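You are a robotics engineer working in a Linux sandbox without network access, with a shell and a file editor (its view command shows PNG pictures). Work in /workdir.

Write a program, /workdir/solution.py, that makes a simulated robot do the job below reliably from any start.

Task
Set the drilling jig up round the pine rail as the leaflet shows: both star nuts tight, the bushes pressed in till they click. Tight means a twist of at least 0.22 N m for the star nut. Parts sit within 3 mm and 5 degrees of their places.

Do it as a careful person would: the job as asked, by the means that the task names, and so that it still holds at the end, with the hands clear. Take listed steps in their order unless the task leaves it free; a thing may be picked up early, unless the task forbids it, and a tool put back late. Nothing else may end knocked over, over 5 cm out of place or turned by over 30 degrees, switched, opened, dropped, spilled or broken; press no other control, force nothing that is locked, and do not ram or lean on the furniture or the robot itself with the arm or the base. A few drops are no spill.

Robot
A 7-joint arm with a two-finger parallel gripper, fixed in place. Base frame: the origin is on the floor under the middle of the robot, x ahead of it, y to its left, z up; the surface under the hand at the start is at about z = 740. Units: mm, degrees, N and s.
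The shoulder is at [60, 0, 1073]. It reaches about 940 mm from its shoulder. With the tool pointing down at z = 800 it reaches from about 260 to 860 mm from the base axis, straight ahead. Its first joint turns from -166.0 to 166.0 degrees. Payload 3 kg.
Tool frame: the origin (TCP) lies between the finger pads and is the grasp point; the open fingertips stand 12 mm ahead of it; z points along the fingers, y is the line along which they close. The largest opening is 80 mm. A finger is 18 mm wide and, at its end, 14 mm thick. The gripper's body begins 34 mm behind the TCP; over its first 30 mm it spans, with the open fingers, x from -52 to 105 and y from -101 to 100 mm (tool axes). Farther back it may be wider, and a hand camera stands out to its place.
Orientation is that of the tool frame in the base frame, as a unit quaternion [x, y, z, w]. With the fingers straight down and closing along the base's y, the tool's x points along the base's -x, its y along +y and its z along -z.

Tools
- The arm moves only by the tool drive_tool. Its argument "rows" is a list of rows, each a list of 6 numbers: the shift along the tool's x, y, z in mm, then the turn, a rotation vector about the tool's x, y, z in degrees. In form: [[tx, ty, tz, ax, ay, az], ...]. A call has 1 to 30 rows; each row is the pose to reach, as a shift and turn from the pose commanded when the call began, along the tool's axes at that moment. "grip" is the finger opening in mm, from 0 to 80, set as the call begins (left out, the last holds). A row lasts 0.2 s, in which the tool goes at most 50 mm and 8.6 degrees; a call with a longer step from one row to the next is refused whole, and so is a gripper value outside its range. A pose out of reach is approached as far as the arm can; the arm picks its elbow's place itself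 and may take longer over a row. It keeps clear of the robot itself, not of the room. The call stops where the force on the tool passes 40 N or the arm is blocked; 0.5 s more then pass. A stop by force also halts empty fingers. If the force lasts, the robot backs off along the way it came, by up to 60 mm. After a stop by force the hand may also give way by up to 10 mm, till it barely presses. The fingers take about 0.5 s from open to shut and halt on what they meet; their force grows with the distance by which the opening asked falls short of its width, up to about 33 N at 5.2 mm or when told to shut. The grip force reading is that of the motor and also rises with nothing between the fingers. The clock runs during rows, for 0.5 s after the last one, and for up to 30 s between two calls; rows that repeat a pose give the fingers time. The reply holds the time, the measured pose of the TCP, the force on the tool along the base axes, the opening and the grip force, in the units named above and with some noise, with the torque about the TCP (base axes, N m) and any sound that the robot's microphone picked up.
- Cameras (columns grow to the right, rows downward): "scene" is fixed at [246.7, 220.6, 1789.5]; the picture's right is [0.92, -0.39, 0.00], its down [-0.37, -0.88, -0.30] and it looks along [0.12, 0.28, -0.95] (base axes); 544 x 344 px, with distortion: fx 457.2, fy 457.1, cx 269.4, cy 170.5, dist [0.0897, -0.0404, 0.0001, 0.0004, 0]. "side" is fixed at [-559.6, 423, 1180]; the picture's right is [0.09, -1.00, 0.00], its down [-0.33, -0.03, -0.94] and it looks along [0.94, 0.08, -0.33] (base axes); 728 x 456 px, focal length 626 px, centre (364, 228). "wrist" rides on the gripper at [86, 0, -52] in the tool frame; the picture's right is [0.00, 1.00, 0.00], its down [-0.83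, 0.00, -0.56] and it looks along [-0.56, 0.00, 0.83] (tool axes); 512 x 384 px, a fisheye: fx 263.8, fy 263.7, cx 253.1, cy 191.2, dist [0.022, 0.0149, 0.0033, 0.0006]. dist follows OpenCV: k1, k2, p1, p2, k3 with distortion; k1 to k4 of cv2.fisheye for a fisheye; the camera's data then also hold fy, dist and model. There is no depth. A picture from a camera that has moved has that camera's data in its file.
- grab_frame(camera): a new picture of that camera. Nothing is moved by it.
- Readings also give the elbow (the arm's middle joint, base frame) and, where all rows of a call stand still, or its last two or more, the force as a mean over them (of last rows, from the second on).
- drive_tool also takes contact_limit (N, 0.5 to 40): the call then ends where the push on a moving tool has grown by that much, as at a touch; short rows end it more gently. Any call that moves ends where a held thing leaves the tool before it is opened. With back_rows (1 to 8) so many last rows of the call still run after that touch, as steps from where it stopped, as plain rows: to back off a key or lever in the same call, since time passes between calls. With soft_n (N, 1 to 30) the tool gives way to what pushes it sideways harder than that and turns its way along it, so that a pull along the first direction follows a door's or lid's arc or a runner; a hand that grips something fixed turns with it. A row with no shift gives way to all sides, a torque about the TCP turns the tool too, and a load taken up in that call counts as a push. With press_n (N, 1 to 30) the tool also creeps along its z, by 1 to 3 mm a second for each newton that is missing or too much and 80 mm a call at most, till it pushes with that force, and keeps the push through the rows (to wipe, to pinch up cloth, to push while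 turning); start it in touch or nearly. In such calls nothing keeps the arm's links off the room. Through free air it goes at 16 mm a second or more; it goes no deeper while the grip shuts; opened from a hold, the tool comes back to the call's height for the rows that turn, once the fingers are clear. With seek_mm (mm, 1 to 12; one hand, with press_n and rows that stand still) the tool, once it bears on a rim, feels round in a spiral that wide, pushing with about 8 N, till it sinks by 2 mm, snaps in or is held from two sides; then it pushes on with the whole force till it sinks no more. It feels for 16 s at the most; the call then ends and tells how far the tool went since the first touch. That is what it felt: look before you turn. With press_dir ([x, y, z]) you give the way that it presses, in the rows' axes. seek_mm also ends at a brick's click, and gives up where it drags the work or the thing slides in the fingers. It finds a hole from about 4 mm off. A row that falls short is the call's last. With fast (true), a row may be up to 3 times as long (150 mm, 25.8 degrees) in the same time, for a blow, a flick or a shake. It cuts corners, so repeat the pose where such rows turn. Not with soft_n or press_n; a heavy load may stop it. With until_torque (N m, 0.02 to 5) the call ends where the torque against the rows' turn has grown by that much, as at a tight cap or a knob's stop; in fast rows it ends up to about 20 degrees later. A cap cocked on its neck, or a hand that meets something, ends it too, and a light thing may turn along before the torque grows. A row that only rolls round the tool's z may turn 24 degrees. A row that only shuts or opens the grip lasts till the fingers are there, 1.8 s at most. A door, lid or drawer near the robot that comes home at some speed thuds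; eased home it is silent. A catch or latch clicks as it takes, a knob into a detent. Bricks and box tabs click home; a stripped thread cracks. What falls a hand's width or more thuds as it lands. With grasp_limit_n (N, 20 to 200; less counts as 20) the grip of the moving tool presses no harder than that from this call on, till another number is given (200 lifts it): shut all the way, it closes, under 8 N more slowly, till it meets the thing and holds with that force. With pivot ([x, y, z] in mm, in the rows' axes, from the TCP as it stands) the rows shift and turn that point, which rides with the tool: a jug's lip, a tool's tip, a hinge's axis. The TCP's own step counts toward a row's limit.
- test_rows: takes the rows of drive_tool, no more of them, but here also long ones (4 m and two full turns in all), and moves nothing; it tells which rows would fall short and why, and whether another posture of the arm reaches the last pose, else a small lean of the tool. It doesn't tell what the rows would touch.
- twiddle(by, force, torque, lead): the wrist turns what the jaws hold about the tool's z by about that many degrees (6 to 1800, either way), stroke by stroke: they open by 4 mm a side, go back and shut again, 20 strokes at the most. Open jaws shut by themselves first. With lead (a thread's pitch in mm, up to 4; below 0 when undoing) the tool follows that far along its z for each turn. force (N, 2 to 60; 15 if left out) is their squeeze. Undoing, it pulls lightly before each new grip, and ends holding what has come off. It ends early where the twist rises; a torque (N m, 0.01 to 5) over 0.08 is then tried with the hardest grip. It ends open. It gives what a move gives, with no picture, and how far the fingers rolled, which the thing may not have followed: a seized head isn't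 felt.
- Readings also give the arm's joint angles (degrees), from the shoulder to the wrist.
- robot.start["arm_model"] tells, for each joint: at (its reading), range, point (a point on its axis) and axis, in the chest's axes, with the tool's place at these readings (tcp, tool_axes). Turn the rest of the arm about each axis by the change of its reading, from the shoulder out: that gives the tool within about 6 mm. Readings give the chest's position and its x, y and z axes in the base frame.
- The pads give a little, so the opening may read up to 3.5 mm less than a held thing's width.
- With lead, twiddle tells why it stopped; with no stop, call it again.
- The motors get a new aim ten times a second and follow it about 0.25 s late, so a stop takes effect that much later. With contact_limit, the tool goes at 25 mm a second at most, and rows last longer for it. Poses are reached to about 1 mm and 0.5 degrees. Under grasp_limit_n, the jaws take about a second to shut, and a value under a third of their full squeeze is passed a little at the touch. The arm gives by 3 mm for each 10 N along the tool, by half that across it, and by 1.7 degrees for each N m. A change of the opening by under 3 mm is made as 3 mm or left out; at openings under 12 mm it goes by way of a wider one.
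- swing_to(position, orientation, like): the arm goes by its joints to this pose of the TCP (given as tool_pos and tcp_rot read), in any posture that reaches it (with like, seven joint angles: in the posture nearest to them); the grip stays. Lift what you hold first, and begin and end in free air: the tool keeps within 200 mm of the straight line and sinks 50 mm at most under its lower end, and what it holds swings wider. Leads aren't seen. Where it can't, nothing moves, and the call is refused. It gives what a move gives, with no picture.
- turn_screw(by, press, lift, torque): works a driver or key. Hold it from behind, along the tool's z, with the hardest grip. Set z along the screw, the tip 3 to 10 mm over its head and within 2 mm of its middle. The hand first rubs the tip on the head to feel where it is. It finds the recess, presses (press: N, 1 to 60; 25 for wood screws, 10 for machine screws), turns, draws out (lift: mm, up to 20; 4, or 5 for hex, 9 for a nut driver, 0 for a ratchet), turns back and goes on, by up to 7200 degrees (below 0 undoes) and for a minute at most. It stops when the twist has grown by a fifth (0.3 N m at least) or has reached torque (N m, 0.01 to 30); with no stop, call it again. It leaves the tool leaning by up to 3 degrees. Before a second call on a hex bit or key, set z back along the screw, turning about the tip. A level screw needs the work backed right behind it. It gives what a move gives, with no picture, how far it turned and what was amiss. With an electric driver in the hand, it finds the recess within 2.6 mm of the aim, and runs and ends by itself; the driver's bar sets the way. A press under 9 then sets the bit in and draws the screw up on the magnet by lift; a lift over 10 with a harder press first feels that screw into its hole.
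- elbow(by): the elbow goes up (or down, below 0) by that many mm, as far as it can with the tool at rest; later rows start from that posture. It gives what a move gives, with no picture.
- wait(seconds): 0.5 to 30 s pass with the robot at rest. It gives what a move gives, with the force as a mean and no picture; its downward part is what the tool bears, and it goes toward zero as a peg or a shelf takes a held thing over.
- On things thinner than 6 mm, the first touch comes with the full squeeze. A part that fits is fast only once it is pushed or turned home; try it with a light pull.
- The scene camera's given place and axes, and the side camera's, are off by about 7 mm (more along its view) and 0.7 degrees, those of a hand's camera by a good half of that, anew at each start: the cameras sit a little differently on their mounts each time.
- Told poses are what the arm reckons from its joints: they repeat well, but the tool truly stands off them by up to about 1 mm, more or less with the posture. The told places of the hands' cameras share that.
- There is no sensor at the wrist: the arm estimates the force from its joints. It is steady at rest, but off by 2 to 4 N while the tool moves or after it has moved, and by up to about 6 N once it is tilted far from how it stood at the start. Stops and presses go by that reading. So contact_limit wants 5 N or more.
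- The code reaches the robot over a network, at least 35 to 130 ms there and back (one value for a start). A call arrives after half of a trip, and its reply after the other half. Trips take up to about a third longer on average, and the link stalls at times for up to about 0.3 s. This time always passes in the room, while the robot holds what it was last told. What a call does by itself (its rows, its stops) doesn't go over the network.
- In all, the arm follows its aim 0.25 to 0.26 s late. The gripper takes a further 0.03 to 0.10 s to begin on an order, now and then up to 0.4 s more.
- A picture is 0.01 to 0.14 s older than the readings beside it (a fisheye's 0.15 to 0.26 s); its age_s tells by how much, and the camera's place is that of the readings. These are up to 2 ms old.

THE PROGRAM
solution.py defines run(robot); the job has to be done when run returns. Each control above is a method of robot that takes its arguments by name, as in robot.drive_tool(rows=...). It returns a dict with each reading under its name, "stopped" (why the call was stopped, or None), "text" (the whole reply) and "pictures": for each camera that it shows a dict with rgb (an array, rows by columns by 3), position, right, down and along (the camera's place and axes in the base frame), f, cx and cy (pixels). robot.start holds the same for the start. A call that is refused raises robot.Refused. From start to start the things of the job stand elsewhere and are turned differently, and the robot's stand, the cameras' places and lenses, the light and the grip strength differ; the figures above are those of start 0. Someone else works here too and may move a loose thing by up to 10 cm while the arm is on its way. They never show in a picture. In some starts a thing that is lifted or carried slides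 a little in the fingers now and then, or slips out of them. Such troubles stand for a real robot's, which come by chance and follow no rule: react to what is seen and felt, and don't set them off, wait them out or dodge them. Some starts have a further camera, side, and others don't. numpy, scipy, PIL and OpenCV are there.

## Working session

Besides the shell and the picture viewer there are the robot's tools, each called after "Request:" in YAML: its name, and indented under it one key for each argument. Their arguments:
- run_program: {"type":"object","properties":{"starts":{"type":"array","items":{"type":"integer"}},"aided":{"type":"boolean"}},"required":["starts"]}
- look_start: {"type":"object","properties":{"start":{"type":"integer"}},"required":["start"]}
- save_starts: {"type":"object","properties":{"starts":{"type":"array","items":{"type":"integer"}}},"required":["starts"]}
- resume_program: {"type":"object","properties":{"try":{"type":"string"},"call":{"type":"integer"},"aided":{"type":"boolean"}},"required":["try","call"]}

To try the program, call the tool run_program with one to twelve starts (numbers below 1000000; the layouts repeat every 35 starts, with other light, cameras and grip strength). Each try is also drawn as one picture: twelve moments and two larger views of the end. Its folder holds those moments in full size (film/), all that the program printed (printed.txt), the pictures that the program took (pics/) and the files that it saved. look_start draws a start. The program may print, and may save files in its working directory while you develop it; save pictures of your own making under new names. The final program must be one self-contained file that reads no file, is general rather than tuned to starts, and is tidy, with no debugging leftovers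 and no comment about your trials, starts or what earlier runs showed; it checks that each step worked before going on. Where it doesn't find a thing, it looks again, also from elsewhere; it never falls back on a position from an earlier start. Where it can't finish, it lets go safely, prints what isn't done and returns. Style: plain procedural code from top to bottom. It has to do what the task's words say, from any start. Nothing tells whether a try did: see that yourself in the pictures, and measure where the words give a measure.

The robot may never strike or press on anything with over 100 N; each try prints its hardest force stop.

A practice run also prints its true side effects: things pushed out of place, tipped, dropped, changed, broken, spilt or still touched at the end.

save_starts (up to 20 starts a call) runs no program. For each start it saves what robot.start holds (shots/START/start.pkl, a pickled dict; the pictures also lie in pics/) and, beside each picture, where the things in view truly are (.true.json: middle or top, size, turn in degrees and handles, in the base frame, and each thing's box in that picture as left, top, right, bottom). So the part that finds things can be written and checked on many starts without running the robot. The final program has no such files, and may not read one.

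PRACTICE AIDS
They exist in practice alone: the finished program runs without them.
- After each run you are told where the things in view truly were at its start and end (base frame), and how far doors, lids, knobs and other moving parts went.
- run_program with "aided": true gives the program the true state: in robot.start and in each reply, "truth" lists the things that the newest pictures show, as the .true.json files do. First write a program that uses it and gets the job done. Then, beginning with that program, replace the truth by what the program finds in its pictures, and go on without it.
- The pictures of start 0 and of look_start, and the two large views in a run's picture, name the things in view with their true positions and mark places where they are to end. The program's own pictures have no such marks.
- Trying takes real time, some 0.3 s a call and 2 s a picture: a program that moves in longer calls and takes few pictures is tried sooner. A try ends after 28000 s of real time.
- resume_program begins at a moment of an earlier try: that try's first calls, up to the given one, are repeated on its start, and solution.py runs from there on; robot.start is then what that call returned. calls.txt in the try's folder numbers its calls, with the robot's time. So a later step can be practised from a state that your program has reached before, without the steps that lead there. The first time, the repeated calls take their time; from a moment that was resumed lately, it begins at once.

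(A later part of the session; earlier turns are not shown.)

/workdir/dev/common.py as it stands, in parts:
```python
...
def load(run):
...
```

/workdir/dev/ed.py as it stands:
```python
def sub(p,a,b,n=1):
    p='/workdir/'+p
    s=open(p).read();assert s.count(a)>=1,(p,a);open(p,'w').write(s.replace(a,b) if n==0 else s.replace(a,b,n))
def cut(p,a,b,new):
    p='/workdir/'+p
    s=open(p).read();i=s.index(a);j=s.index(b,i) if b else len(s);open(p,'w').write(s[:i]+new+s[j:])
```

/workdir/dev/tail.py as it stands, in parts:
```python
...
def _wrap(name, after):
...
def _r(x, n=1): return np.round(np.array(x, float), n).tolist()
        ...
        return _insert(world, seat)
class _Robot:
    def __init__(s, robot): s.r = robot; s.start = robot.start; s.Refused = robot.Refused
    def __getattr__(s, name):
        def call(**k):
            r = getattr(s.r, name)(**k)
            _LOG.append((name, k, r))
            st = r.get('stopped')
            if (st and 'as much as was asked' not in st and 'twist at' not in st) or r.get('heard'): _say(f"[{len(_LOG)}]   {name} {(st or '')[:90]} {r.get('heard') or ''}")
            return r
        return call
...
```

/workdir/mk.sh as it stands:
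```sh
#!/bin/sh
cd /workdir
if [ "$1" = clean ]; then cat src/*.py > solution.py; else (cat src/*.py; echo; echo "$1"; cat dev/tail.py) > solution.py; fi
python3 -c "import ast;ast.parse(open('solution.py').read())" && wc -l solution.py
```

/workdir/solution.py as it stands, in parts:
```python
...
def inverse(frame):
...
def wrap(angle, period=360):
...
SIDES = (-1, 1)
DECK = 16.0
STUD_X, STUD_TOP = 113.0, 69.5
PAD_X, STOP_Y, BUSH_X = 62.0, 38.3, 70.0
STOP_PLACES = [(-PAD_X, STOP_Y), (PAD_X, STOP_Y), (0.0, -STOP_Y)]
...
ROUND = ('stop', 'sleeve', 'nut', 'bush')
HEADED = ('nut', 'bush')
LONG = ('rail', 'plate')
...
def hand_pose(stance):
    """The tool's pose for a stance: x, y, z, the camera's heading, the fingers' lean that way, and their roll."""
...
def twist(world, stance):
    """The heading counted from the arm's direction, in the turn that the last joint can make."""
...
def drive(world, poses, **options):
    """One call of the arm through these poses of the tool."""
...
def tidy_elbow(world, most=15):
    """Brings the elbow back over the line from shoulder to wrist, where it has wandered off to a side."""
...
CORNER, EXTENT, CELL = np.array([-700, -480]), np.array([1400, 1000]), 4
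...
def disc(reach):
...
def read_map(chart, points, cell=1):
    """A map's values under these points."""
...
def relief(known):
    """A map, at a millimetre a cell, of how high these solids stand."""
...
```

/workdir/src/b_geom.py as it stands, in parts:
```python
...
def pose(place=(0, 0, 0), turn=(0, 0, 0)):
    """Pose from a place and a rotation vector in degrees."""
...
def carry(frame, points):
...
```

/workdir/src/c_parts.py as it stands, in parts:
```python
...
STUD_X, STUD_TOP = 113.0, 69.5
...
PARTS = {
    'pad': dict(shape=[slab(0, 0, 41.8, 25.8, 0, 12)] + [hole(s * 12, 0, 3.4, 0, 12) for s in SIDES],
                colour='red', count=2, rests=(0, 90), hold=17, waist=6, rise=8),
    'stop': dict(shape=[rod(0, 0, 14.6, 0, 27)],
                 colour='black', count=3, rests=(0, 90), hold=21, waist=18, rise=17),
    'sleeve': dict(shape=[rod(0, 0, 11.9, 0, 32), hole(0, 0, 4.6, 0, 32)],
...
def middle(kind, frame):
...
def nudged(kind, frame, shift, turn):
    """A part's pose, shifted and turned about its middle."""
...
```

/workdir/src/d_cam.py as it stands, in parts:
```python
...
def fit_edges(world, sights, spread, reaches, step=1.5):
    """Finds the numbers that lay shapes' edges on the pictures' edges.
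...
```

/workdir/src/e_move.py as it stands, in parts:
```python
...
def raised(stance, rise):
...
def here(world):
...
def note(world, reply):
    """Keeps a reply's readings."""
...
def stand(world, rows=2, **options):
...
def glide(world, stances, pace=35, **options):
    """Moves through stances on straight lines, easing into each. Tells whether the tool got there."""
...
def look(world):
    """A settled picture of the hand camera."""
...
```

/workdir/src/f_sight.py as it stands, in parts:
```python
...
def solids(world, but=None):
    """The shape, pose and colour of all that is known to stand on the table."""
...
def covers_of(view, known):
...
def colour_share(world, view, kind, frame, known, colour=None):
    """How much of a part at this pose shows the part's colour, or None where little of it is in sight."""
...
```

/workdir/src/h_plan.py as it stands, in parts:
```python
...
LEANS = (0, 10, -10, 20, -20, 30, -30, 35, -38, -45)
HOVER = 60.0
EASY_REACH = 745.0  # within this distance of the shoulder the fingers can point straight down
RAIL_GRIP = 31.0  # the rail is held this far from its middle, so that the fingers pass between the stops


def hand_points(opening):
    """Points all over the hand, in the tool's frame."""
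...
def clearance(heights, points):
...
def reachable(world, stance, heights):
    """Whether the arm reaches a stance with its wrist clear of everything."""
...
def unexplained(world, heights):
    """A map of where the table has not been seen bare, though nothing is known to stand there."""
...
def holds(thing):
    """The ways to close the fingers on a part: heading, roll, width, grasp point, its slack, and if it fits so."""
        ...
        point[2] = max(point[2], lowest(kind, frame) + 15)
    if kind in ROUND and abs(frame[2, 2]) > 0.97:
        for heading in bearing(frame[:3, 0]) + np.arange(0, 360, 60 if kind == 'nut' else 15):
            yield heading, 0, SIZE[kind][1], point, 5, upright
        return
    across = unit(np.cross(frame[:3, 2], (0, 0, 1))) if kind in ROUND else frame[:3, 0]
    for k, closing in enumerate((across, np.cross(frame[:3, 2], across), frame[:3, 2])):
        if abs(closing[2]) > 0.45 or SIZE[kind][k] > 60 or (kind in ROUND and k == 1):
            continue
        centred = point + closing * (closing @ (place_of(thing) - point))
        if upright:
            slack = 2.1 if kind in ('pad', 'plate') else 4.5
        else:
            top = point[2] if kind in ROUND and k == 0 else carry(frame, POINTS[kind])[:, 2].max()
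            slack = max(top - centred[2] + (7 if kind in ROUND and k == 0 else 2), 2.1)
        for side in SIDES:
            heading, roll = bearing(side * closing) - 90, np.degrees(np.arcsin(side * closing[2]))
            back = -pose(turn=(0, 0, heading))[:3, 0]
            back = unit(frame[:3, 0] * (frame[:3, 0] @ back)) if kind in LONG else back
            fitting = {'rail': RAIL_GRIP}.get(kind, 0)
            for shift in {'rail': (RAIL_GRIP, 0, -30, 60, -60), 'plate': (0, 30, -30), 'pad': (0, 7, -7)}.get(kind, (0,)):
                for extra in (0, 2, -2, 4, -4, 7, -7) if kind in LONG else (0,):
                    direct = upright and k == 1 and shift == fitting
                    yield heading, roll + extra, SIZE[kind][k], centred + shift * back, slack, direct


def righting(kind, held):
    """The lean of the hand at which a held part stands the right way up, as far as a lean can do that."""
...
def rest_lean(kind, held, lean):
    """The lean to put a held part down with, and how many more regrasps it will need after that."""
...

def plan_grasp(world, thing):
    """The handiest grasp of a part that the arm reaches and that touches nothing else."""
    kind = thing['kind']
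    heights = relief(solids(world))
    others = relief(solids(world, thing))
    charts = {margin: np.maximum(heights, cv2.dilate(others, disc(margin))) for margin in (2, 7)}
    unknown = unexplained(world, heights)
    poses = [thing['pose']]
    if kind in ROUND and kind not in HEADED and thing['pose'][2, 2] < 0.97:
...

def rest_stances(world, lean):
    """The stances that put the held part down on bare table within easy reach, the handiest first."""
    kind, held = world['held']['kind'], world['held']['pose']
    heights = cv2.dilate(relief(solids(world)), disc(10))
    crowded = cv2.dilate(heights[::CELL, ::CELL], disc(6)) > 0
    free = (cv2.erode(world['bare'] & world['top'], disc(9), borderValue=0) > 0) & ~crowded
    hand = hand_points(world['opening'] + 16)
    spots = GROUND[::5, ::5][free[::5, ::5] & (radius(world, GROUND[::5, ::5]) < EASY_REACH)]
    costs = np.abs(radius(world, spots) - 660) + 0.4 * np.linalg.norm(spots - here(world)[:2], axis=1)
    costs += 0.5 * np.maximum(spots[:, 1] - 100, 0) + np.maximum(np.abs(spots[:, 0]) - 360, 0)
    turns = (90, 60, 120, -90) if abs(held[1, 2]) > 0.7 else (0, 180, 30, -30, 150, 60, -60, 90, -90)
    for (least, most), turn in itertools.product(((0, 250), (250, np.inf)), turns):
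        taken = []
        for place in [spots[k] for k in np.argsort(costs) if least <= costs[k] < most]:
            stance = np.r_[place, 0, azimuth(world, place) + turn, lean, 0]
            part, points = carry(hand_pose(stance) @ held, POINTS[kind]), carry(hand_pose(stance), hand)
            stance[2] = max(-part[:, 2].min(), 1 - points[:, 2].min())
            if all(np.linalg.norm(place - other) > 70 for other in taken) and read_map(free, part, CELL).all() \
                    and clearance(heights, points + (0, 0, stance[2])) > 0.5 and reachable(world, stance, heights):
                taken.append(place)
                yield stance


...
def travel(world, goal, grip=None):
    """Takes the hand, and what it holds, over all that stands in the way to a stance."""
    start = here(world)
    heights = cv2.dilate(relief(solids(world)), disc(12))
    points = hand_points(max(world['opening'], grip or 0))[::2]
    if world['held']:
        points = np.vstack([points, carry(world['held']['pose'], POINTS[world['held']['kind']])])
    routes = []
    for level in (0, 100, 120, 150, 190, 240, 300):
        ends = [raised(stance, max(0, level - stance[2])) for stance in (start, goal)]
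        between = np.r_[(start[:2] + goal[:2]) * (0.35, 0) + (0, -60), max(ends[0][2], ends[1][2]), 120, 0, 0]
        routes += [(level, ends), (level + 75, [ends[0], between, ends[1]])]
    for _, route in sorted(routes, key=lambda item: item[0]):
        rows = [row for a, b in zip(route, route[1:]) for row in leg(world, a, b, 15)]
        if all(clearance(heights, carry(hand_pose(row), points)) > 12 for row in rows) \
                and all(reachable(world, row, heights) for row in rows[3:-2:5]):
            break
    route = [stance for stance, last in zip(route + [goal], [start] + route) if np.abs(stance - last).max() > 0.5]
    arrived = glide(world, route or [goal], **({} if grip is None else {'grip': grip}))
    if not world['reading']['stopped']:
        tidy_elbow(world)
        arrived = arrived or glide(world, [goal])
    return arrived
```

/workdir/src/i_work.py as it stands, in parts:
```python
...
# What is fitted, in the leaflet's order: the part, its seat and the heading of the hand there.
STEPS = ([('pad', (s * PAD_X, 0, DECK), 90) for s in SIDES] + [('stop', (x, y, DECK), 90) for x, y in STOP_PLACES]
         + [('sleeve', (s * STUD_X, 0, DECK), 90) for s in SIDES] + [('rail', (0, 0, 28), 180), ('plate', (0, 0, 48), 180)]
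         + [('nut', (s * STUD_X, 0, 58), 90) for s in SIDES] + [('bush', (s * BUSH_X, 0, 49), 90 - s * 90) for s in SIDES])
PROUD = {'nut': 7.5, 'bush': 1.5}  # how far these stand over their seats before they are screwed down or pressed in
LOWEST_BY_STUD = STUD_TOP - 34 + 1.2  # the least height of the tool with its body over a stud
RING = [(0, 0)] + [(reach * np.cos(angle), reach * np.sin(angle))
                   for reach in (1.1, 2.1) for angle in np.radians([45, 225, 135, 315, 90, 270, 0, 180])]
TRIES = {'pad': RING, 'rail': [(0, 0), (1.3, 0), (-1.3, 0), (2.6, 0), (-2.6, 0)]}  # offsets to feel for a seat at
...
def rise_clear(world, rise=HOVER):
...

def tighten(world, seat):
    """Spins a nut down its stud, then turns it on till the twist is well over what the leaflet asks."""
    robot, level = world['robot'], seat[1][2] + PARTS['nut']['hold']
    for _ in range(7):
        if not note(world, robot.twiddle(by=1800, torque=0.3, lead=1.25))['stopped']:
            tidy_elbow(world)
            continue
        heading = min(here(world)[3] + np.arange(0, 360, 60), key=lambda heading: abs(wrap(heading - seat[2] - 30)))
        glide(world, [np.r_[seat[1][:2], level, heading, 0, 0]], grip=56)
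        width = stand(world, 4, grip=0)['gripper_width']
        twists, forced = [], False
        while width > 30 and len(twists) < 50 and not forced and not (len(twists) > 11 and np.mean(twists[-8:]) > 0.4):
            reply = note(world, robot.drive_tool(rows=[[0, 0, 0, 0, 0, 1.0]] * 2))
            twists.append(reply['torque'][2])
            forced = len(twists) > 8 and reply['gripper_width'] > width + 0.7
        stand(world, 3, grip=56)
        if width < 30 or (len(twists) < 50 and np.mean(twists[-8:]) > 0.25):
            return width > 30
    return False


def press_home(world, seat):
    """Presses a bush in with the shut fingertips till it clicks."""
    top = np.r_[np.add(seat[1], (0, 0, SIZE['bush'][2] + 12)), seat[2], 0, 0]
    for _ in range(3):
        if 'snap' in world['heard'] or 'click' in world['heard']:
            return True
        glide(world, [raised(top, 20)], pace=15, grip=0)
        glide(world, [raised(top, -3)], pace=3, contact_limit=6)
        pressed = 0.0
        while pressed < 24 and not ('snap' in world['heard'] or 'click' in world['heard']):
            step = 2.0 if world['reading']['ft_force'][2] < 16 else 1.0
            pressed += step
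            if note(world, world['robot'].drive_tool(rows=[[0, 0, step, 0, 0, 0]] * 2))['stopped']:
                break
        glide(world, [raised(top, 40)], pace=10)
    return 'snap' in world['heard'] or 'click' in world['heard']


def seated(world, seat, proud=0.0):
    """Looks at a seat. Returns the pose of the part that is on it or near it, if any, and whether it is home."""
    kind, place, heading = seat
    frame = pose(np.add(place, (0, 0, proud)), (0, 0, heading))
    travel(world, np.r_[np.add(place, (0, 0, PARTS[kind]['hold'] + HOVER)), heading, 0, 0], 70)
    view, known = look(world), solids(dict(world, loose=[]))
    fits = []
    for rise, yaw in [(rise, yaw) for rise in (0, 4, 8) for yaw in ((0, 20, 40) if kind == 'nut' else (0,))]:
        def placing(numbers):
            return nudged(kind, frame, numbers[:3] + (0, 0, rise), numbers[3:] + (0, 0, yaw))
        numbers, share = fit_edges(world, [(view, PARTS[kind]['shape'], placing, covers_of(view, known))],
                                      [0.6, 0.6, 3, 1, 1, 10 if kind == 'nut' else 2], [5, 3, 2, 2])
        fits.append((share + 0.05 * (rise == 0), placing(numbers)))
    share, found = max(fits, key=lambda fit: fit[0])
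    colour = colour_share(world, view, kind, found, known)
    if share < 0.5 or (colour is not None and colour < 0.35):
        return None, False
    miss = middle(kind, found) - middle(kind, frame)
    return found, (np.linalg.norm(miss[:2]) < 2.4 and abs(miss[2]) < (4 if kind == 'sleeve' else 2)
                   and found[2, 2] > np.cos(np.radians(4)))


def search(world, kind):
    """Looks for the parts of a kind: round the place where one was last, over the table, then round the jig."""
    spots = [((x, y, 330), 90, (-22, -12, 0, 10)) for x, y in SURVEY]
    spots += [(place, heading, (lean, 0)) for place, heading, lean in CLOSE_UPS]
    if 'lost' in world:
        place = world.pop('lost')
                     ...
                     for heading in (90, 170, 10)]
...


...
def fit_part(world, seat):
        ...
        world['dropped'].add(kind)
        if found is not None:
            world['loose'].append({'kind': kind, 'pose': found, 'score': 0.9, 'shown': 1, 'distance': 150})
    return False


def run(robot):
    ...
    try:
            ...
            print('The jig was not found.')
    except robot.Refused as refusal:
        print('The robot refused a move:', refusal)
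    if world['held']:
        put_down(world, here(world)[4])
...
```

```bash
cd /workdir && cat > /tmp/e.py <<'EOF'
exec(open('/workdir/dev/ed.py').read())
cut('src/i_work.py','def seated(','def search(','''def look_at_seat(world, kind, frame, heading):
    """The pose of the part that stands at a seat or close to it, or None."""
    travel(world, np.r_[frame[:3, 3] + (0, 0, PARTS[kind]['hold'] + HOVER), heading, 0, 0], 70)
    view, known = look(world), solids(dict(world, loose=[]))
    fits = []
    for rise, yaw in itertools.product((0, 4, 8), (0, 20, 40) if kind == 'nut' else (0,)):
        def placing(numbers):
            return nudged(kind, frame, numbers[:3] + (0, 0, rise), numbers[3:] + (0, 0, yaw))
        numbers, share = fit_edges(world, [(view, PARTS[kind]['shape'], placing, covers_of(view, known))],
                                   [0.6, 0.6, 3, 1, 1, 10 if kind == 'nut' else 2], [5, 3, 2, 2])
        fits.append((share + 0.05 * (rise == 0), placing(numbers)))
    share, found = max(fits, key=lambda fit: fit[0])
    colour = colour_share(world, view, kind, found, known)
    return found if share > 0.5 and (colour is None or colour > 0.35) else None


def seated(world, seat, proud=0.0):
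    """Looks at a seat, from other sides too if need be. Returns the pose of the part there, and whether it is home."""
    kind, place, heading = seat
    frame = pose(np.add(place, (0, 0, proud)), (0, 0, heading))
    sightings = [None]
    for turn in (0, 30, -30):
        found = look_at_seat(world, kind, frame, heading + turn)
        if found is not None:
            sightings.append(found)
            miss = middle(kind, found) - middle(kind, frame)
            if np.linalg.norm(miss[:2]) < 2.4 and abs(miss[2]) < (4 if kind == 'sleeve' else 2.2) \\
                    and found[2, 2] > np.cos(np.radians(4)):
                return found, True
    return sightings[-1], False


''')
sub('src/i_work.py','def press_home(','''def unscrew(world, nut):
    """Turns a nut that did not come down tight back off its thread. Returns its pose on top of the stud."""
    stance = np.r_[carry(nut, (0, 0, PARTS['nut']['hold'])), 90, 0, 0]
    travel(world, raised(stance, HOVER), 56)
    glide(world, [stance], pace=5, contact_limit=8)
    for _ in range(3):
        if note(world, world['robot'].twiddle(by=-1800, torque=1.0, lead=-1.25))['stopped']:
            break
    stand(world, 3, grip=56)
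    rise_clear(world)
    return pose((0, 0, STUD_TOP - 4 - nut[2, 3])) @ nut


def press_home(''')
sub('src/i_work.py','''        if found is not None:
            world['loose'].append({'kind': kind, 'pose': found, 'score': 0.9, 'shown': 1, 'distance': 150})
''','''        if found is not None:
            found = unscrew(world, found) if kind == 'nut' and placed else found
            world['loose'].append({'kind': kind, 'pose': found, 'score': 0.9, 'shown': 1, 'distance': 150})
''')
sub('src/i_work.py','''    except robot.Refused as refusal:
        print('The robot refused a move:', refusal)
''','''    except (robot.Refused, ArithmeticError, LookupError, ValueError, cv2.error) as trouble:
        print('The work was broken off:', trouble)
''')
s=open('dev/tail.py').read()
s=s.replace("class _Robot:","""_wrap('unscrew', lambda w, a, r, p: f"{_r(r[:3,3])} {_r(here(w))}")
if globals().get('_UNSCREW'):
    _seated, _once = seated, set()
    def seated(world, seat, proud=0.0):
        r = _seated(world, seat, proud)
        if seat[0] == 'nut' and seat not in _once: _once.add(seat); return r[0], False
        return r
class _Robot:""")
open('dev/tail.py','w').write(s)
EOF
python3 /tmp/e.py; ./mk.sh "_UNSCREW=1"; awk 'length>120{print FILENAME":"FNR": "length}' src/*.py
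```

```text
1777 solution.py
src/h_plan.py:69: 122
src/h_plan.py:110: 125
src/h_plan.py:119: 142
src/i_work.py:6: 123
src/i_work.py:7: 123
```

Request:
run_program:
  starts: [34,28]

```text
start 34: the program ran to its end; ended at 1233 s after 600 calls; force stops 0; side effects: none; picture: runs/027_start34/film.png
truly, at the start (base frame, mm): rest pad middle [762.0, -97.0, 746.0], turned -27.0 degrees; rest pad middle [771.0, 50.0, 746.0], turned 53.0 degrees; round locating stop middle [461.0, -479.0, 753.0], turned 154.0 degrees; round locating stop middle [711.0, -513.0, 753.0], turned 178.0 degrees; round locating stop middle [681.0, 93.0, 753.0], turned 58.0 degrees; pine rail blank middle [471.0, 49.0, 750.0], turned -127.0 degrees; spacer sleeve middle [691.0, 257.0, 756.0], turned 95.0 degrees; spacer sleeve middle [661.0, 156.0, 756.0], turned 137.0 degrees; drill plate middle [705.0, -145.0, 759.0], turned -90.0 degrees; drill bush middle [461.0, -228.0, 751.0], turned 53.0 degrees; drill bush middle [544.0, -543.0, 751.0], turned -8.0 degrees; star nut middle [713.0, -424.0, 754.0], turned 57.0 degrees; star nut middle [337.0, -408.0, 754.0], turned -35.0 degrees
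truly, at the end (base frame, mm): rest pad middle [582.0, -207.0, 762.0], turned -90.0 degrees; rest pad middle [582.0, -83.0, 762.0], turned 90.0 degrees; round locating stop middle [621.0, -83.0, 769.0], turned 155.0 degrees; round locating stop middle [544.0, -145.0, 769.0], turned -180.0 degrees; round locating stop middle [621.0, -207.0, 769.0], turned 76.0 degrees; pine rail blank middle [583.0, -145.0, 778.0], turned -90.0 degrees; spacer sleeve middle [582.0, -258.0, 772.0], turned 80.0 degrees; spacer sleeve middle [582.0, -32.0, 772.0], turned 138.0 degrees; drill plate middle [582.0, -145.0, 793.0], turned -90.0 degrees; drill bush middle [461.0, -228.0, 751.0], turned 53.0 degrees; drill bush middle [544.0, -543.0, 751.0], turned -8.0 degrees; star nut middle [582.0, -32.0, 819.0], turned -129.0 degrees; star nut middle [337.0, -408.0, 754.0], turned -35.0 degrees; jig leaflet middle [933.0, -226.0, 873.0], turned -87.0 degrees
Not done: nut, nut, bush, bush.

start 28: the program ran to its end; ended at 1284 s after 585 calls; force stops 0; side effects: none; picture: runs/027_start28/film.png
truly, at the start (base frame, mm): rest pad middle [424.0, -22.0, 746.0], turned 33.0 degrees; rest pad middle [674.0, 252.0, 746.0], turned 147.0 degrees; round locating stop middle [392.0, -257.0, 753.0], turned 120.0 degrees; round locating stop middle [444.0, -204.0, 753.0], turned 99.0 degrees; round locating stop middle [738.0, 120.0, 753.0], turned 71.0 degrees; pine rail blank middle [553.0, 237.0, 750.0], turned -116.0 degrees; spacer sleeve middle [659.0, 111.0, 756.0], turned -27.0 degrees; spacer sleeve middle [416.0, 174.0, 756.0], turned 127.0 degrees; drill plate middle [705.0, -95.0, 759.0], turned -90.0 degrees; drill bush middle [475.0, -472.0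, 751.0], turned 88.0 degrees; drill bush middle [755.0, -393.0, 751.0], turned -44.0 degrees; star nut middle [700.0, -279.0, 754.0], turned 175.0 degrees; star nut middle [489.0, -359.0, 754.0], turned -155.0 degrees
truly, at the end (base frame, mm): rest pad middle [582.0, -33.0, 762.0], turned 90.0 degrees; rest pad middle [582.0, -157.0, 762.0], turned 90.0 degrees; round locating stop middle [544.0, -95.0, 769.0], turned 120.0 degrees; round locating stop middle [621.0, -33.0, 769.0], turned 101.0 degrees; round locating stop middle [621.0, -157.0, 769.0], turned 77.0 degrees; pine rail blank middle [582.0, -96.0, 778.0], turned -90.0 degrees; spacer sleeve middle [582.0, 18.0, 772.0], turned -27.0 degrees; spacer sleeve middle [582.0, -208.0, 772.0], turned 125.0 degrees; drill plate middle [582.0, -95.0, 793.0], turned -90.0 degrees; drill bush middle [475.0, -472.0, 751.0], turned 88.0 degrees; drill bush middle [755.0, -393.0, 751.0], turned -44.0 degrees; star nut middle [775.0, -284.0, 754.0], turned -45.0 degrees; star nut middle [582.0, 18.0, 819.0], turned -9.0 degrees; jig leaflet middle [877.0, -8.0, 873.0], turned -89.0 degrees
The nut has slipped out of the fingers.
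Not done: nut, nut, bush, bush.
```

```bash
cd /workdir && grep -n "tighten" runs/027_start34/trace.txt | head -3; awk '/tighten/{f=1} f' runs/027_start34/trace.txt | head -22 | cut -c1-190; echo; awk '/tighten/{f=1} f' runs/027_start28/trace.txt | head -14 | cut -c1-190; tail -5 runs/027_start28/trace.txt | cut -c1-150
```

```text
59:[208 538s] tighten: True [-112.9, 0.1, 83.9, -252.7, -0.2, 0.1]
[208 538s] tighten: True [-112.9, 0.1, 83.9, -252.7, -0.2, 0.1]
[212 543s] seated: nut True [-0.1, -0.2, 0.1] tilt 0.1
[217]   twiddle it has come off its thread and is still held 
[219 764s] unscrew: [-113.1, -0.2, 65.5] [-114.0, -0.8, 162.5, -39.0, 0.0, 0.9]
[222 768s] travel: SHORT of [-113.1, -0.2, 151.5, 109.9, 0.0, 0.0] at [-115.1, -0.4, 160.7, -16.6, 0.0, 0.8]
[226 772s] travel: SHORT of [-112.7, 0.0, 151.8, 141.4, 0.0, 0.0] at [-115.7, -1.2, 160.9, -16.6, 0.1, 0.8]
[230 776s] travel: SHORT of [-113.0, 0.0, 151.8, 141.5, 0.0, 0.0] at [-115.6, -1.2, 160.9, -16.6, 0.1, 0.8]
[234 780s] travel: SHORT of [-113.1, 0.1, 151.8, 141.6, 0.0, 0.0] at [-115.6, -1.2, 160.9, -16.6, 0.1, 0.8]
[238 785s] travel: SHORT of [-113.2, 0.1, 151.8, 141.6, 0.0, 0.0] at [-115.7, -1.2, 160.9, -16.6, 0.1, 0.8]
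[239 785s] pick_up: nut[-113.1, -0.2, 79.5] up1.00 yaw110 s0.90 FAILED
[242 790s] travel: SHORT of [-113.2, 0.1, 151.8, 141.6, 0.0, 0.0] at [-115.6, -1.2, 160.9, -16.6, 0.1, 0.8]
[246 794s] travel: SHORT of [-113.2, 0.1, 151.8, 141.5, 0.0, 0.0] at [-115.7, -1.2, 160.9, -16.6, 0.1, 0.8]
[250 798s] travel: SHORT of [-113.2, 0.1, 151.8, 141.5, 0.0, 0.0] at [-115.6, -1.2, 160.9, -16.6, 0.1, 0.8]
[254 803s] travel: SHORT of [-113.2, 0.1, 151.8, 141.5, 0.0, 0.0] at [-115.6, -1.2, 160.9, -16.6, 0.1, 0.8]
[258 807s] travel: SHORT of [-113.2, 0.1, 151.8, 141.6, 0.0, 0.0] at [-115.6, -1.2, 160.9, -16.6, 0.1, 0.8]
[259 807s] pick_up: nut[-113.2, 0.2, 79.8] up1.00 yaw22 s0.97 FAILED
[262 812s] travel: SHORT of [-113.2, 0.1, 151.8, 141.5, 0.0, 0.0] at [-115.7, -1.2, 160.9, -16.6, 0.1, 0.8]
[266 817s] travel: SHORT of [-113.2, 0.1, 151.8, 141.5, 0.0, 0.0] at [-115.6, -1.2, 160.9, -16.6, 0.1, 0.8]
[270 822s] travel: SHORT of [-113.2, 0.1, 151.8, 141.5, 0.0, 0.0] at [-115.6, -1.2, 160.9, -16.6, 0.1, 0.8]
[274 827s] travel: SHORT of [-113.2, 0.1, 151.8, 141.6, 0.0, 0.0] at [-115.6, -1.2, 160.9, -16.6, 0.1, 0.8]
[278 832s] travel: SHORT of [-113.2, 0.1, 151.8, 141.6, 0.0, 0.0] at [-115.6, -1.2, 160.9, -16.6, 0.1, 0.8]
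[279 832s] pick_up: nut[-113.2, 0.3, 79.8] up1.00 yaw22 s0.97 FAILED

[213 546s] tighten: True [-112.5, -0.1, 84.0, -251.7, -0.1, -0.1]
[217 551s] seated: nut True [-0.3, -0.5, -0.8] tilt 0.3
[222]   twiddle it has come off its thread and is still held 
[224 744s] unscrew: [-113.3, -0.5, 65.5] [-113.1, -1.8, 156.5, -38.9, -0.6, 0.1]
[227 749s] travel: SHORT of [-113.3, -0.6, 151.5, 110.5, 0.0, 0.0] at [-114.4, -2.3, 155.5, -11.3, -0.5, 0.1]
[231 753s] travel: SHORT of [-112.4, -0.5, 150.9, 142.1, 0.0, 0.0] at [-114.4, -2.3, 155.5, -11.3, -0.5, 0.1]
[235 758s] travel: SHORT of [-112.5, -0.5, 150.9, 141.9, 0.0, 0.0] at [-114.4, -2.3, 155.5, -11.3, -0.5, 0.1]
[239 763s] travel: SHORT of [-112.5, -0.5, 150.9, 141.9, 0.0, 0.0] at [-114.4, -2.3, 155.5, -11.3, -0.5, 0.1]
[243 769s] travel: SHORT of [-112.4, -0.5, 150.9, 141.9, 0.0, 0.0] at [-114.4, -2.3, 155.5, -11.3, -0.5, 0.1]
[244 769s] pick_up: nut[-113.3, -0.5, 79.5] up1.00 yaw111 s0.90 FAILED
[247 774s] travel: SHORT of [-112.4, -0.5, 150.9, 141.9, 0.0, 0.0] at [-114.4, -2.3, 155.5, -11.3, -0.5, 0.1]
[251 779s] travel: SHORT of [-112.4, -0.5, 150.9, 141.9, 0.0, 0.0] at [-114.4, -2.3, 155.5, -11.3, -0.5, 0.1]
[255 785s] travel: SHORT of [-112.4, -0.5, 150.9, 142.0, 0.0, 0.0] at [-114.4, -2.3, 155.5, -11.3, -0.5, 0.1]
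[259 790s] travel: SHORT of [-112.4, -0.5, 150.9, 141.9, 0.0, 0.0] at [-114.4, -2.3, 155.5, -11.3, -0.5, 0.1]
[575 1268s] travel: SHORT of [-112.4, -0.5, 150.9, 141.9, 0.0, 0.0] at [-114.4, -2.3, 155.5, -11.3, -0.5, 0.1]
[579 1273s] travel: SHORT of [-112.4, -0.5, 150.9, 141.9, 0.0, 0.0] at [-114.4, -2.3, 155.5, -11.3, -0.5, 0.1]
[583 1279s] travel: SHORT of [-112.5, -0.5, 150.9, 141.9, 0.0, 0.0] at [-114.4, -2.3, 155.5, -11.3, -0.5, 0.1]
[584 1279s] pick_up: nut[-112.5, -0.1, 78.9] up1.00 yaw-38 s0.95 FAILED
cpu 335
```

```bash
cd /workdir && cat > dev/q20.py <<'EOF'
import pickle,sys,numpy as np
start,log=pickle.load(open(sys.argv[1]+'/replay.pkl','rb'))
print(start['arm_model']['range'])
for i in range(int(sys.argv[2]),int(sys.argv[3])):
    n,k,r=log[i-1]
    if 'tool_pos' in r and n!='grab_frame': print(i,n,{a:b for a,b in k.items() if a!='rows'},r['joint angles'],r['tool_pos'][2],r['stopped'],r['text'][:200] if 'short' in r['text'] else '')
EOF
python3 dev/q20.py runs/027_start34 213 224
```

```text
[[-164.0, 164.0], [-99.0, 99.0], [-164.0, 164.0], [6.0, 174.0], [-164.0, 164.0], [-33.0, 179.0], [-209.0, 119.0]]
213 drive_tool {'grip': 56} [-0.3, 13.0, -3.2, 132.8, 1.2, 34.4, -4.1] 883.9 None 
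214 drive_tool {'contact_limit': 8} [-0.6, 21.1, -2.7, 132.4, 2.1, 26.7, -4.7] 824.4 None 
215 twiddle {'by': -1800, 'torque': 1.0, 'lead': -1.25} [-48.9, 28.9, 42.8, 130.2, -36.7, 34.0, -208.3] 827.6 None 
216 twiddle {'by': -1800, 'torque': 1.0, 'lead': -1.25} [-49.8, 28.2, 43.8, 130.6, -37.8, 34.0, -207.5] 832.8 None 
217 twiddle {'by': -1800, 'torque': 1.0, 'lead': -1.25} [-56.5, 29.8, 50.6, 130.8, -41.9, 36.0, -205.2] 842.3 it has come off its thread and is still held 
218 drive_tool {'grip': 56} [-56.5, 29.8, 50.6, 130.8, -41.9, 36.0, -205.2] 842.3 None 
219 drive_tool {} [-72.5, 29.6, 69.1, 130.8, -41.5, 45.2, -205.5] 902.3 None 
220 drive_tool {'grip': 53} [-82.5, 83.3, 92.1, 126.6, -84.1, 87.3, -208.7] 900.9 None time: 766.4
tool_pos: [581.9, -31.4, 900.9]
tcp_rot: [0.805, 0.593, 0.005, 0.006]
ft_force: [0.1, -0.2, 0.8]
torque: [-0.09, 0.1, 0.19]
gripper_width: 53.2
gripper_force: 0.1
joint angles: [-82.5, 83.
221 elbow {'by': 150} [-82.4, 83.2, 92.1, 126.6, -84.0, 87.3, -208.7] 900.8 None 
222 drive_tool {} [-81.1, 98.6, 97.5, 126.6, -93.3, 100.7, -208.7] 900.5 None time: 768.2
tool_pos: [581.5, -29.9, 900.5]
tcp_rot: [0.802, 0.597, 0.004, 0.006]
ft_force: [-1.2, -0.6, 1.6]
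torque: [-0.13, 0.0, 0.15]
gripper_width: 53.2
gripper_force: 0.2
joint angles: [-81.1, 98
```

```bash
cd /workdir && cat > /tmp/e.py <<'EOF'
exec(open('/workdir/dev/ed.py').read())
sub('src/i_work.py','def tighten(','''def unwind(world):
    """Opens the fingers round a nut and rolls the hand back, by whole lobes, to the middle of its range."""
    roll = -60 * round((world['reading']['joint angles'][6] + 30) / 60)
    stand(world, 2, grip=56)
    drive(world, [world['tool'] @ pose(turn=(0, 0, roll * k / 15)) for k in range(1, 16)])
    tidy_elbow(world)


def tighten(''')
sub('src/i_work.py','''            continue
        heading = min(''','''            continue
        unwind(world)
        heading = min(''')
sub('src/i_work.py',"glide(world, [np.r_[seat[1][:2], level, heading, 0, 0]], grip=56)","glide(world, [np.r_[seat[1][:2], level, heading, 0, 0]])")
sub('src/i_work.py','''            return width > 30
    return False
''','''            return width > 30
    unwind(world)
    return False
''')
sub('src/i_work.py','''            break
    stand(world, 3, grip=56)
    rise_clear(world)
''','''            break
        tidy_elbow(world)
    unwind(world)
    rise_clear(world)
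''')
cut('src/i_work.py','STEPS = (','PROUD =','''STEPS = ([('pad', (s * PAD_X, 0, DECK), 90) for s in SIDES]
         + [('stop', (x, y, DECK), 90) for x, y in STOP_PLACES]
         + [('sleeve', (s * STUD_X, 0, DECK), 90) for s in SIDES]
         + [('rail', (0, 0, 28), 180), ('plate', (0, 0, 48), 180)]
         + [('nut', (s * STUD_X, 0, 58), 90) for s in SIDES]
         + [('bush', (s * BUSH_X, 0, 49), 90 - s * 90) for s in SIDES])
''')
sub('src/h_plan.py','''            fitting = {'rail': RAIL_GRIP}.get(kind, 0)
            for shift in {'rail': (RAIL_GRIP, 0, -30, 60, -60), 'plate': (0, 30, -30), 'pad': (0, 7, -7)}.get(kind, (0,)):
                for extra in (0, 2, -2, 4, -4, 7, -7) if kind in LONG else (0,):
                    direct = upright and k == 1 and shift == fitting
''','''            shifts = GRIP_PLACES.get(kind, (0,))
            for shift in shifts:
                for extra in (0, 2, -2, 4, -4, 7, -7) if kind in LONG else (0,):
                    direct = upright and k == 1 and shift == shifts[0]
''')
sub('src/h_plan.py','''pass between the stops
''','''pass between the stops
# Where along their length parts can be gripped. They are fitted with the first of these grips.
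GRIP_PLACES = {'rail': (RAIL_GRIP, 0, -30, 60, -60), 'plate': (0, 30, -30), 'pad': (0, 7, -7)}
''')
cut('src/h_plan.py','def plan_grasp(','def rest_stances(','''def grasp_cost(world, kind, frame, stance, direct):
    """How unhandy a grasp is: leaning, askew, off the middle, far round, or calling for further grasps."""
    held, lean = inverse(hand_pose(stance)) @ frame, stance[4]
    askew = 0 if kind in ROUND else np.degrees(np.arccos(min(1, np.abs(held[1, :3]).max())))
    cost = (0.8 * abs(lean) * (frame[2, 2] > 0.97) + 9 * askew
            + 0.3 * np.linalg.norm(stance[:2] - middle(kind, frame)[:2])
            + 0.05 * abs(twist(world, stance) - 30) + 0.1 * min(abs(wrap(stance[3] - here(world)[3])), 30))
    if direct:
        return cost
    put, regrasps = rest_lean(kind, held, lean)
    return cost + 100 + 80 * regrasps + (0.5 * abs(lean) if regrasps else abs(righting(kind, held) - put))


def plan_grasp(world, thing):
    """The handiest grasp of a part that the arm reaches and that touches nothing else."""
    kind = thing['kind']
    heights = relief(solids(world))
    others = relief(solids(world, thing))
    charts = {margin: np.maximum(heights, cv2.dilate(others, disc(margin))) for margin in (2, 7)}
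    unknown = unexplained(world, heights)
    poses = [thing['pose']]
    if kind in ROUND and kind not in HEADED and thing['pose'][2, 2] < 0.97:
        poses.append(nudged(kind, thing['pose'], 0, 180 * thing['pose'][:3, 0]))
    options = []
    for frame, lean in itertools.product(poses, LEANS):
        for heading, roll, width, point, slack, direct in holds(dict(thing, pose=frame)):
            stance, direct = np.r_[point, heading, lean, roll], direct and lean == 0
            cost = grasp_cost(world, kind, frame, stance, direct)
            options += [{'cost': cost + 3 * (18 - spare), 'stance': stance, 'pose': frame, 'margin': margin,
                         'opening': min(80, round(width + spare)), 'width': width, 'slack': slack, 'direct': direct}
                        for margin, spare in ((7, 18), (2, 10), (2, 7))]
    hands = {opening: hand_points(opening) for opening in {option['opening'] for option in options}}
    best = None
    for option in sorted(options, key=lambda option: option['cost']):
        if best and option['cost'] > best['cost']:
            break
        points = carry(hand_pose(option['stance']), hands[option['opening']])
        rise = max(0.0, 1 - clearance(charts[option['margin']], points))
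        option['cost'] += 4 * rise + 150 * read_map(unknown, points, CELL).mean()
        option['stance'] = raised(option['stance'], rise)
        if rise < option['slack'] and (not best or option['cost'] < best['cost']) \\
                and reachable(world, option['stance'], charts[7]):
            best = option
    return best


''')
EOF
python3 /tmp/e.py; ./mk.sh "_UNSCREW=1"; awk 'length>120{print FILENAME":"FNR": "length}' src/*.py; python3 -m pyflakes solution.py 2>&1 | head
```

```text
1798 solution.py
python3.13: No module named pyflakes
```

Request:
run_program:
  starts: [69,63]

```text
start 69: the program ran to its end; ended at 1705 s after 405 calls; force stops 0; side effects: none; picture: runs/028_start69/film.png
truly, at the start (base frame, mm): rest pad middle [762.0, -98.0, 746.0], turned -27.0 degrees; rest pad middle [771.0, 50.0, 746.0], turned 52.0 degrees; round locating stop middle [460.0, -479.0, 753.0], turned 154.0 degrees; round locating stop middle [710.0, -513.0, 753.0], turned 178.0 degrees; round locating stop middle [681.0, 93.0, 753.0], turned 58.0 degrees; pine rail blank middle [471.0, 49.0, 750.0], turned -127.0 degrees; spacer sleeve middle [691.0, 257.0, 756.0], turned 95.0 degrees; spacer sleeve middle [661.0, 156.0, 756.0], turned 137.0 degrees; drill plate middle [705.0, -145.0, 759.0], turned -90.0 degrees; drill bush middle [461.0, -228.0, 751.0], turned 53.0 degrees; drill bush middle [544.0, -543.0, 751.0], turned -8.0 degrees; star nut middle [712.0, -424.0, 754.0], turned 57.0 degrees; star nut middle [337.0, -408.0, 754.0], turned -35.0 degrees
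truly, at the end (base frame, mm): rest pad middle [582.0, -207.0, 762.0], turned -91.0 degrees; rest pad middle [582.0, -83.0, 762.0], turned 91.0 degrees; round locating stop middle [620.0, -83.0, 769.0], turned 153.0 degrees; round locating stop middle [544.0, -145.0, 769.0], turned -137.0 degrees; round locating stop middle [620.0, -207.0, 769.0], turned 74.0 degrees; pine rail blank middle [582.0, -146.0, 778.0], turned -90.0 degrees; spacer sleeve middle [582.0, -258.0, 772.0], turned 50.0 degrees; spacer sleeve middle [582.0, -32.0, 772.0], turned 137.0 degrees; drill plate middle [582.0, -145.0, 793.0], turned -90.0 degrees; drill bush middle [582.0, -75.0, 801.0], turned 143.0 degrees; drill bush middle [582.0, -215.0, 801.0], turned -8.0 degrees; star nut middle [582.0, -32.0, 812.0], turned 21.0 degrees; star nut middle [582.0, -258.0, 812.0], turned 80.0 degrees; jig leaflet middle [933.0, -226.0, 873.0], turned -87.0 degrees
The jig is set up.

start 63: the program ran to its end; ended at 1666 s after 421 calls; force stops 0; side effects: none; picture: runs/028_start63/film.png
truly, at the start (base frame, mm): rest pad middle [424.0, -22.0, 746.0], turned 33.0 degrees; rest pad middle [674.0, 251.0, 746.0], turned 147.0 degrees; round locating stop middle [392.0, -257.0, 753.0], turned 120.0 degrees; round locating stop middle [444.0, -204.0, 753.0], turned 99.0 degrees; round locating stop middle [738.0, 120.0, 753.0], turned 71.0 degrees; pine rail blank middle [553.0, 236.0, 750.0], turned -116.0 degrees; spacer sleeve middle [659.0, 111.0, 756.0], turned -27.0 degrees; spacer sleeve middle [416.0, 174.0, 756.0], turned 127.0 degrees; drill plate middle [705.0, -95.0, 759.0], turned -90.0 degrees; drill bush middle [475.0, -472.0, 751.0], turned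 88.0 degrees; drill bush middle [755.0, -393.0, 751.0], turned -44.0 degrees; star nut middle [700.0, -280.0, 754.0], turned 175.0 degrees; star nut middle [489.0, -359.0, 754.0], turned -155.0 degrees
truly, at the end (base frame, mm): rest pad middle [582.0, -33.0, 762.0], turned 90.0 degrees; rest pad middle [582.0, -158.0, 762.0], turned 90.0 degrees; round locating stop middle [544.0, -95.0, 769.0], turned 120.0 degrees; round locating stop middle [621.0, -33.0, 769.0], turned 100.0 degrees; round locating stop middle [620.0, -157.0, 769.0], turned 73.0 degrees; pine rail blank middle [583.0, -96.0, 778.0], turned -90.0 degrees; spacer sleeve middle [582.0, 18.0, 772.0], turned -27.0 degrees; spacer sleeve middle [582.0, -208.0, 772.0], turned 126.0 degrees; drill plate middle [581.0, -95.0, 793.0], turned -90.0 degrees; drill bush middle [581.0, -165.0, 801.0], turned 75.0 degrees; drill bush middle [582.0, -25.0, 801.0], turned 51.0 degrees; star nut middle [582.0, 18.0, 812.0], turned -166.0 degrees; star nut middle [582.0, -208.0, 812.0], turned -167.0 degrees; jig leaflet middle [877.0, -8.0, 873.0], turned -89.0 degrees
The jig is set up.
```

```bash
cd /workdir && python3 dev/sum.py 028 140; ./mk.sh; df -h . | tail -1; du -sh runs
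```

```text
== 028_start63 [25 37s] calibrate: share 1.01 mount [78.4, 0.2, -47.1] z0 740.8  [-87.0, 202.0] 1 cpu 58
   [222 737s] measure_hold: True d[0.4, -0.1, 4.8] turn[0.0, 0.4, -0.0] open 35.1
   [267 952s] measure_hold: True d[0.1, 0.1, 4.6] turn[-0.1, 0.8, 0.1] open 35.1
== 028_start69 [27 41s] calibrate: share 1.01 mount [88.3, 0.5, -52.4] z0 740.2  [84.0, 258.0] 3 cpu 61
1798 solution.py
/dev/vda        252G  5.0G   77G   7% /
3.4G	runs
```

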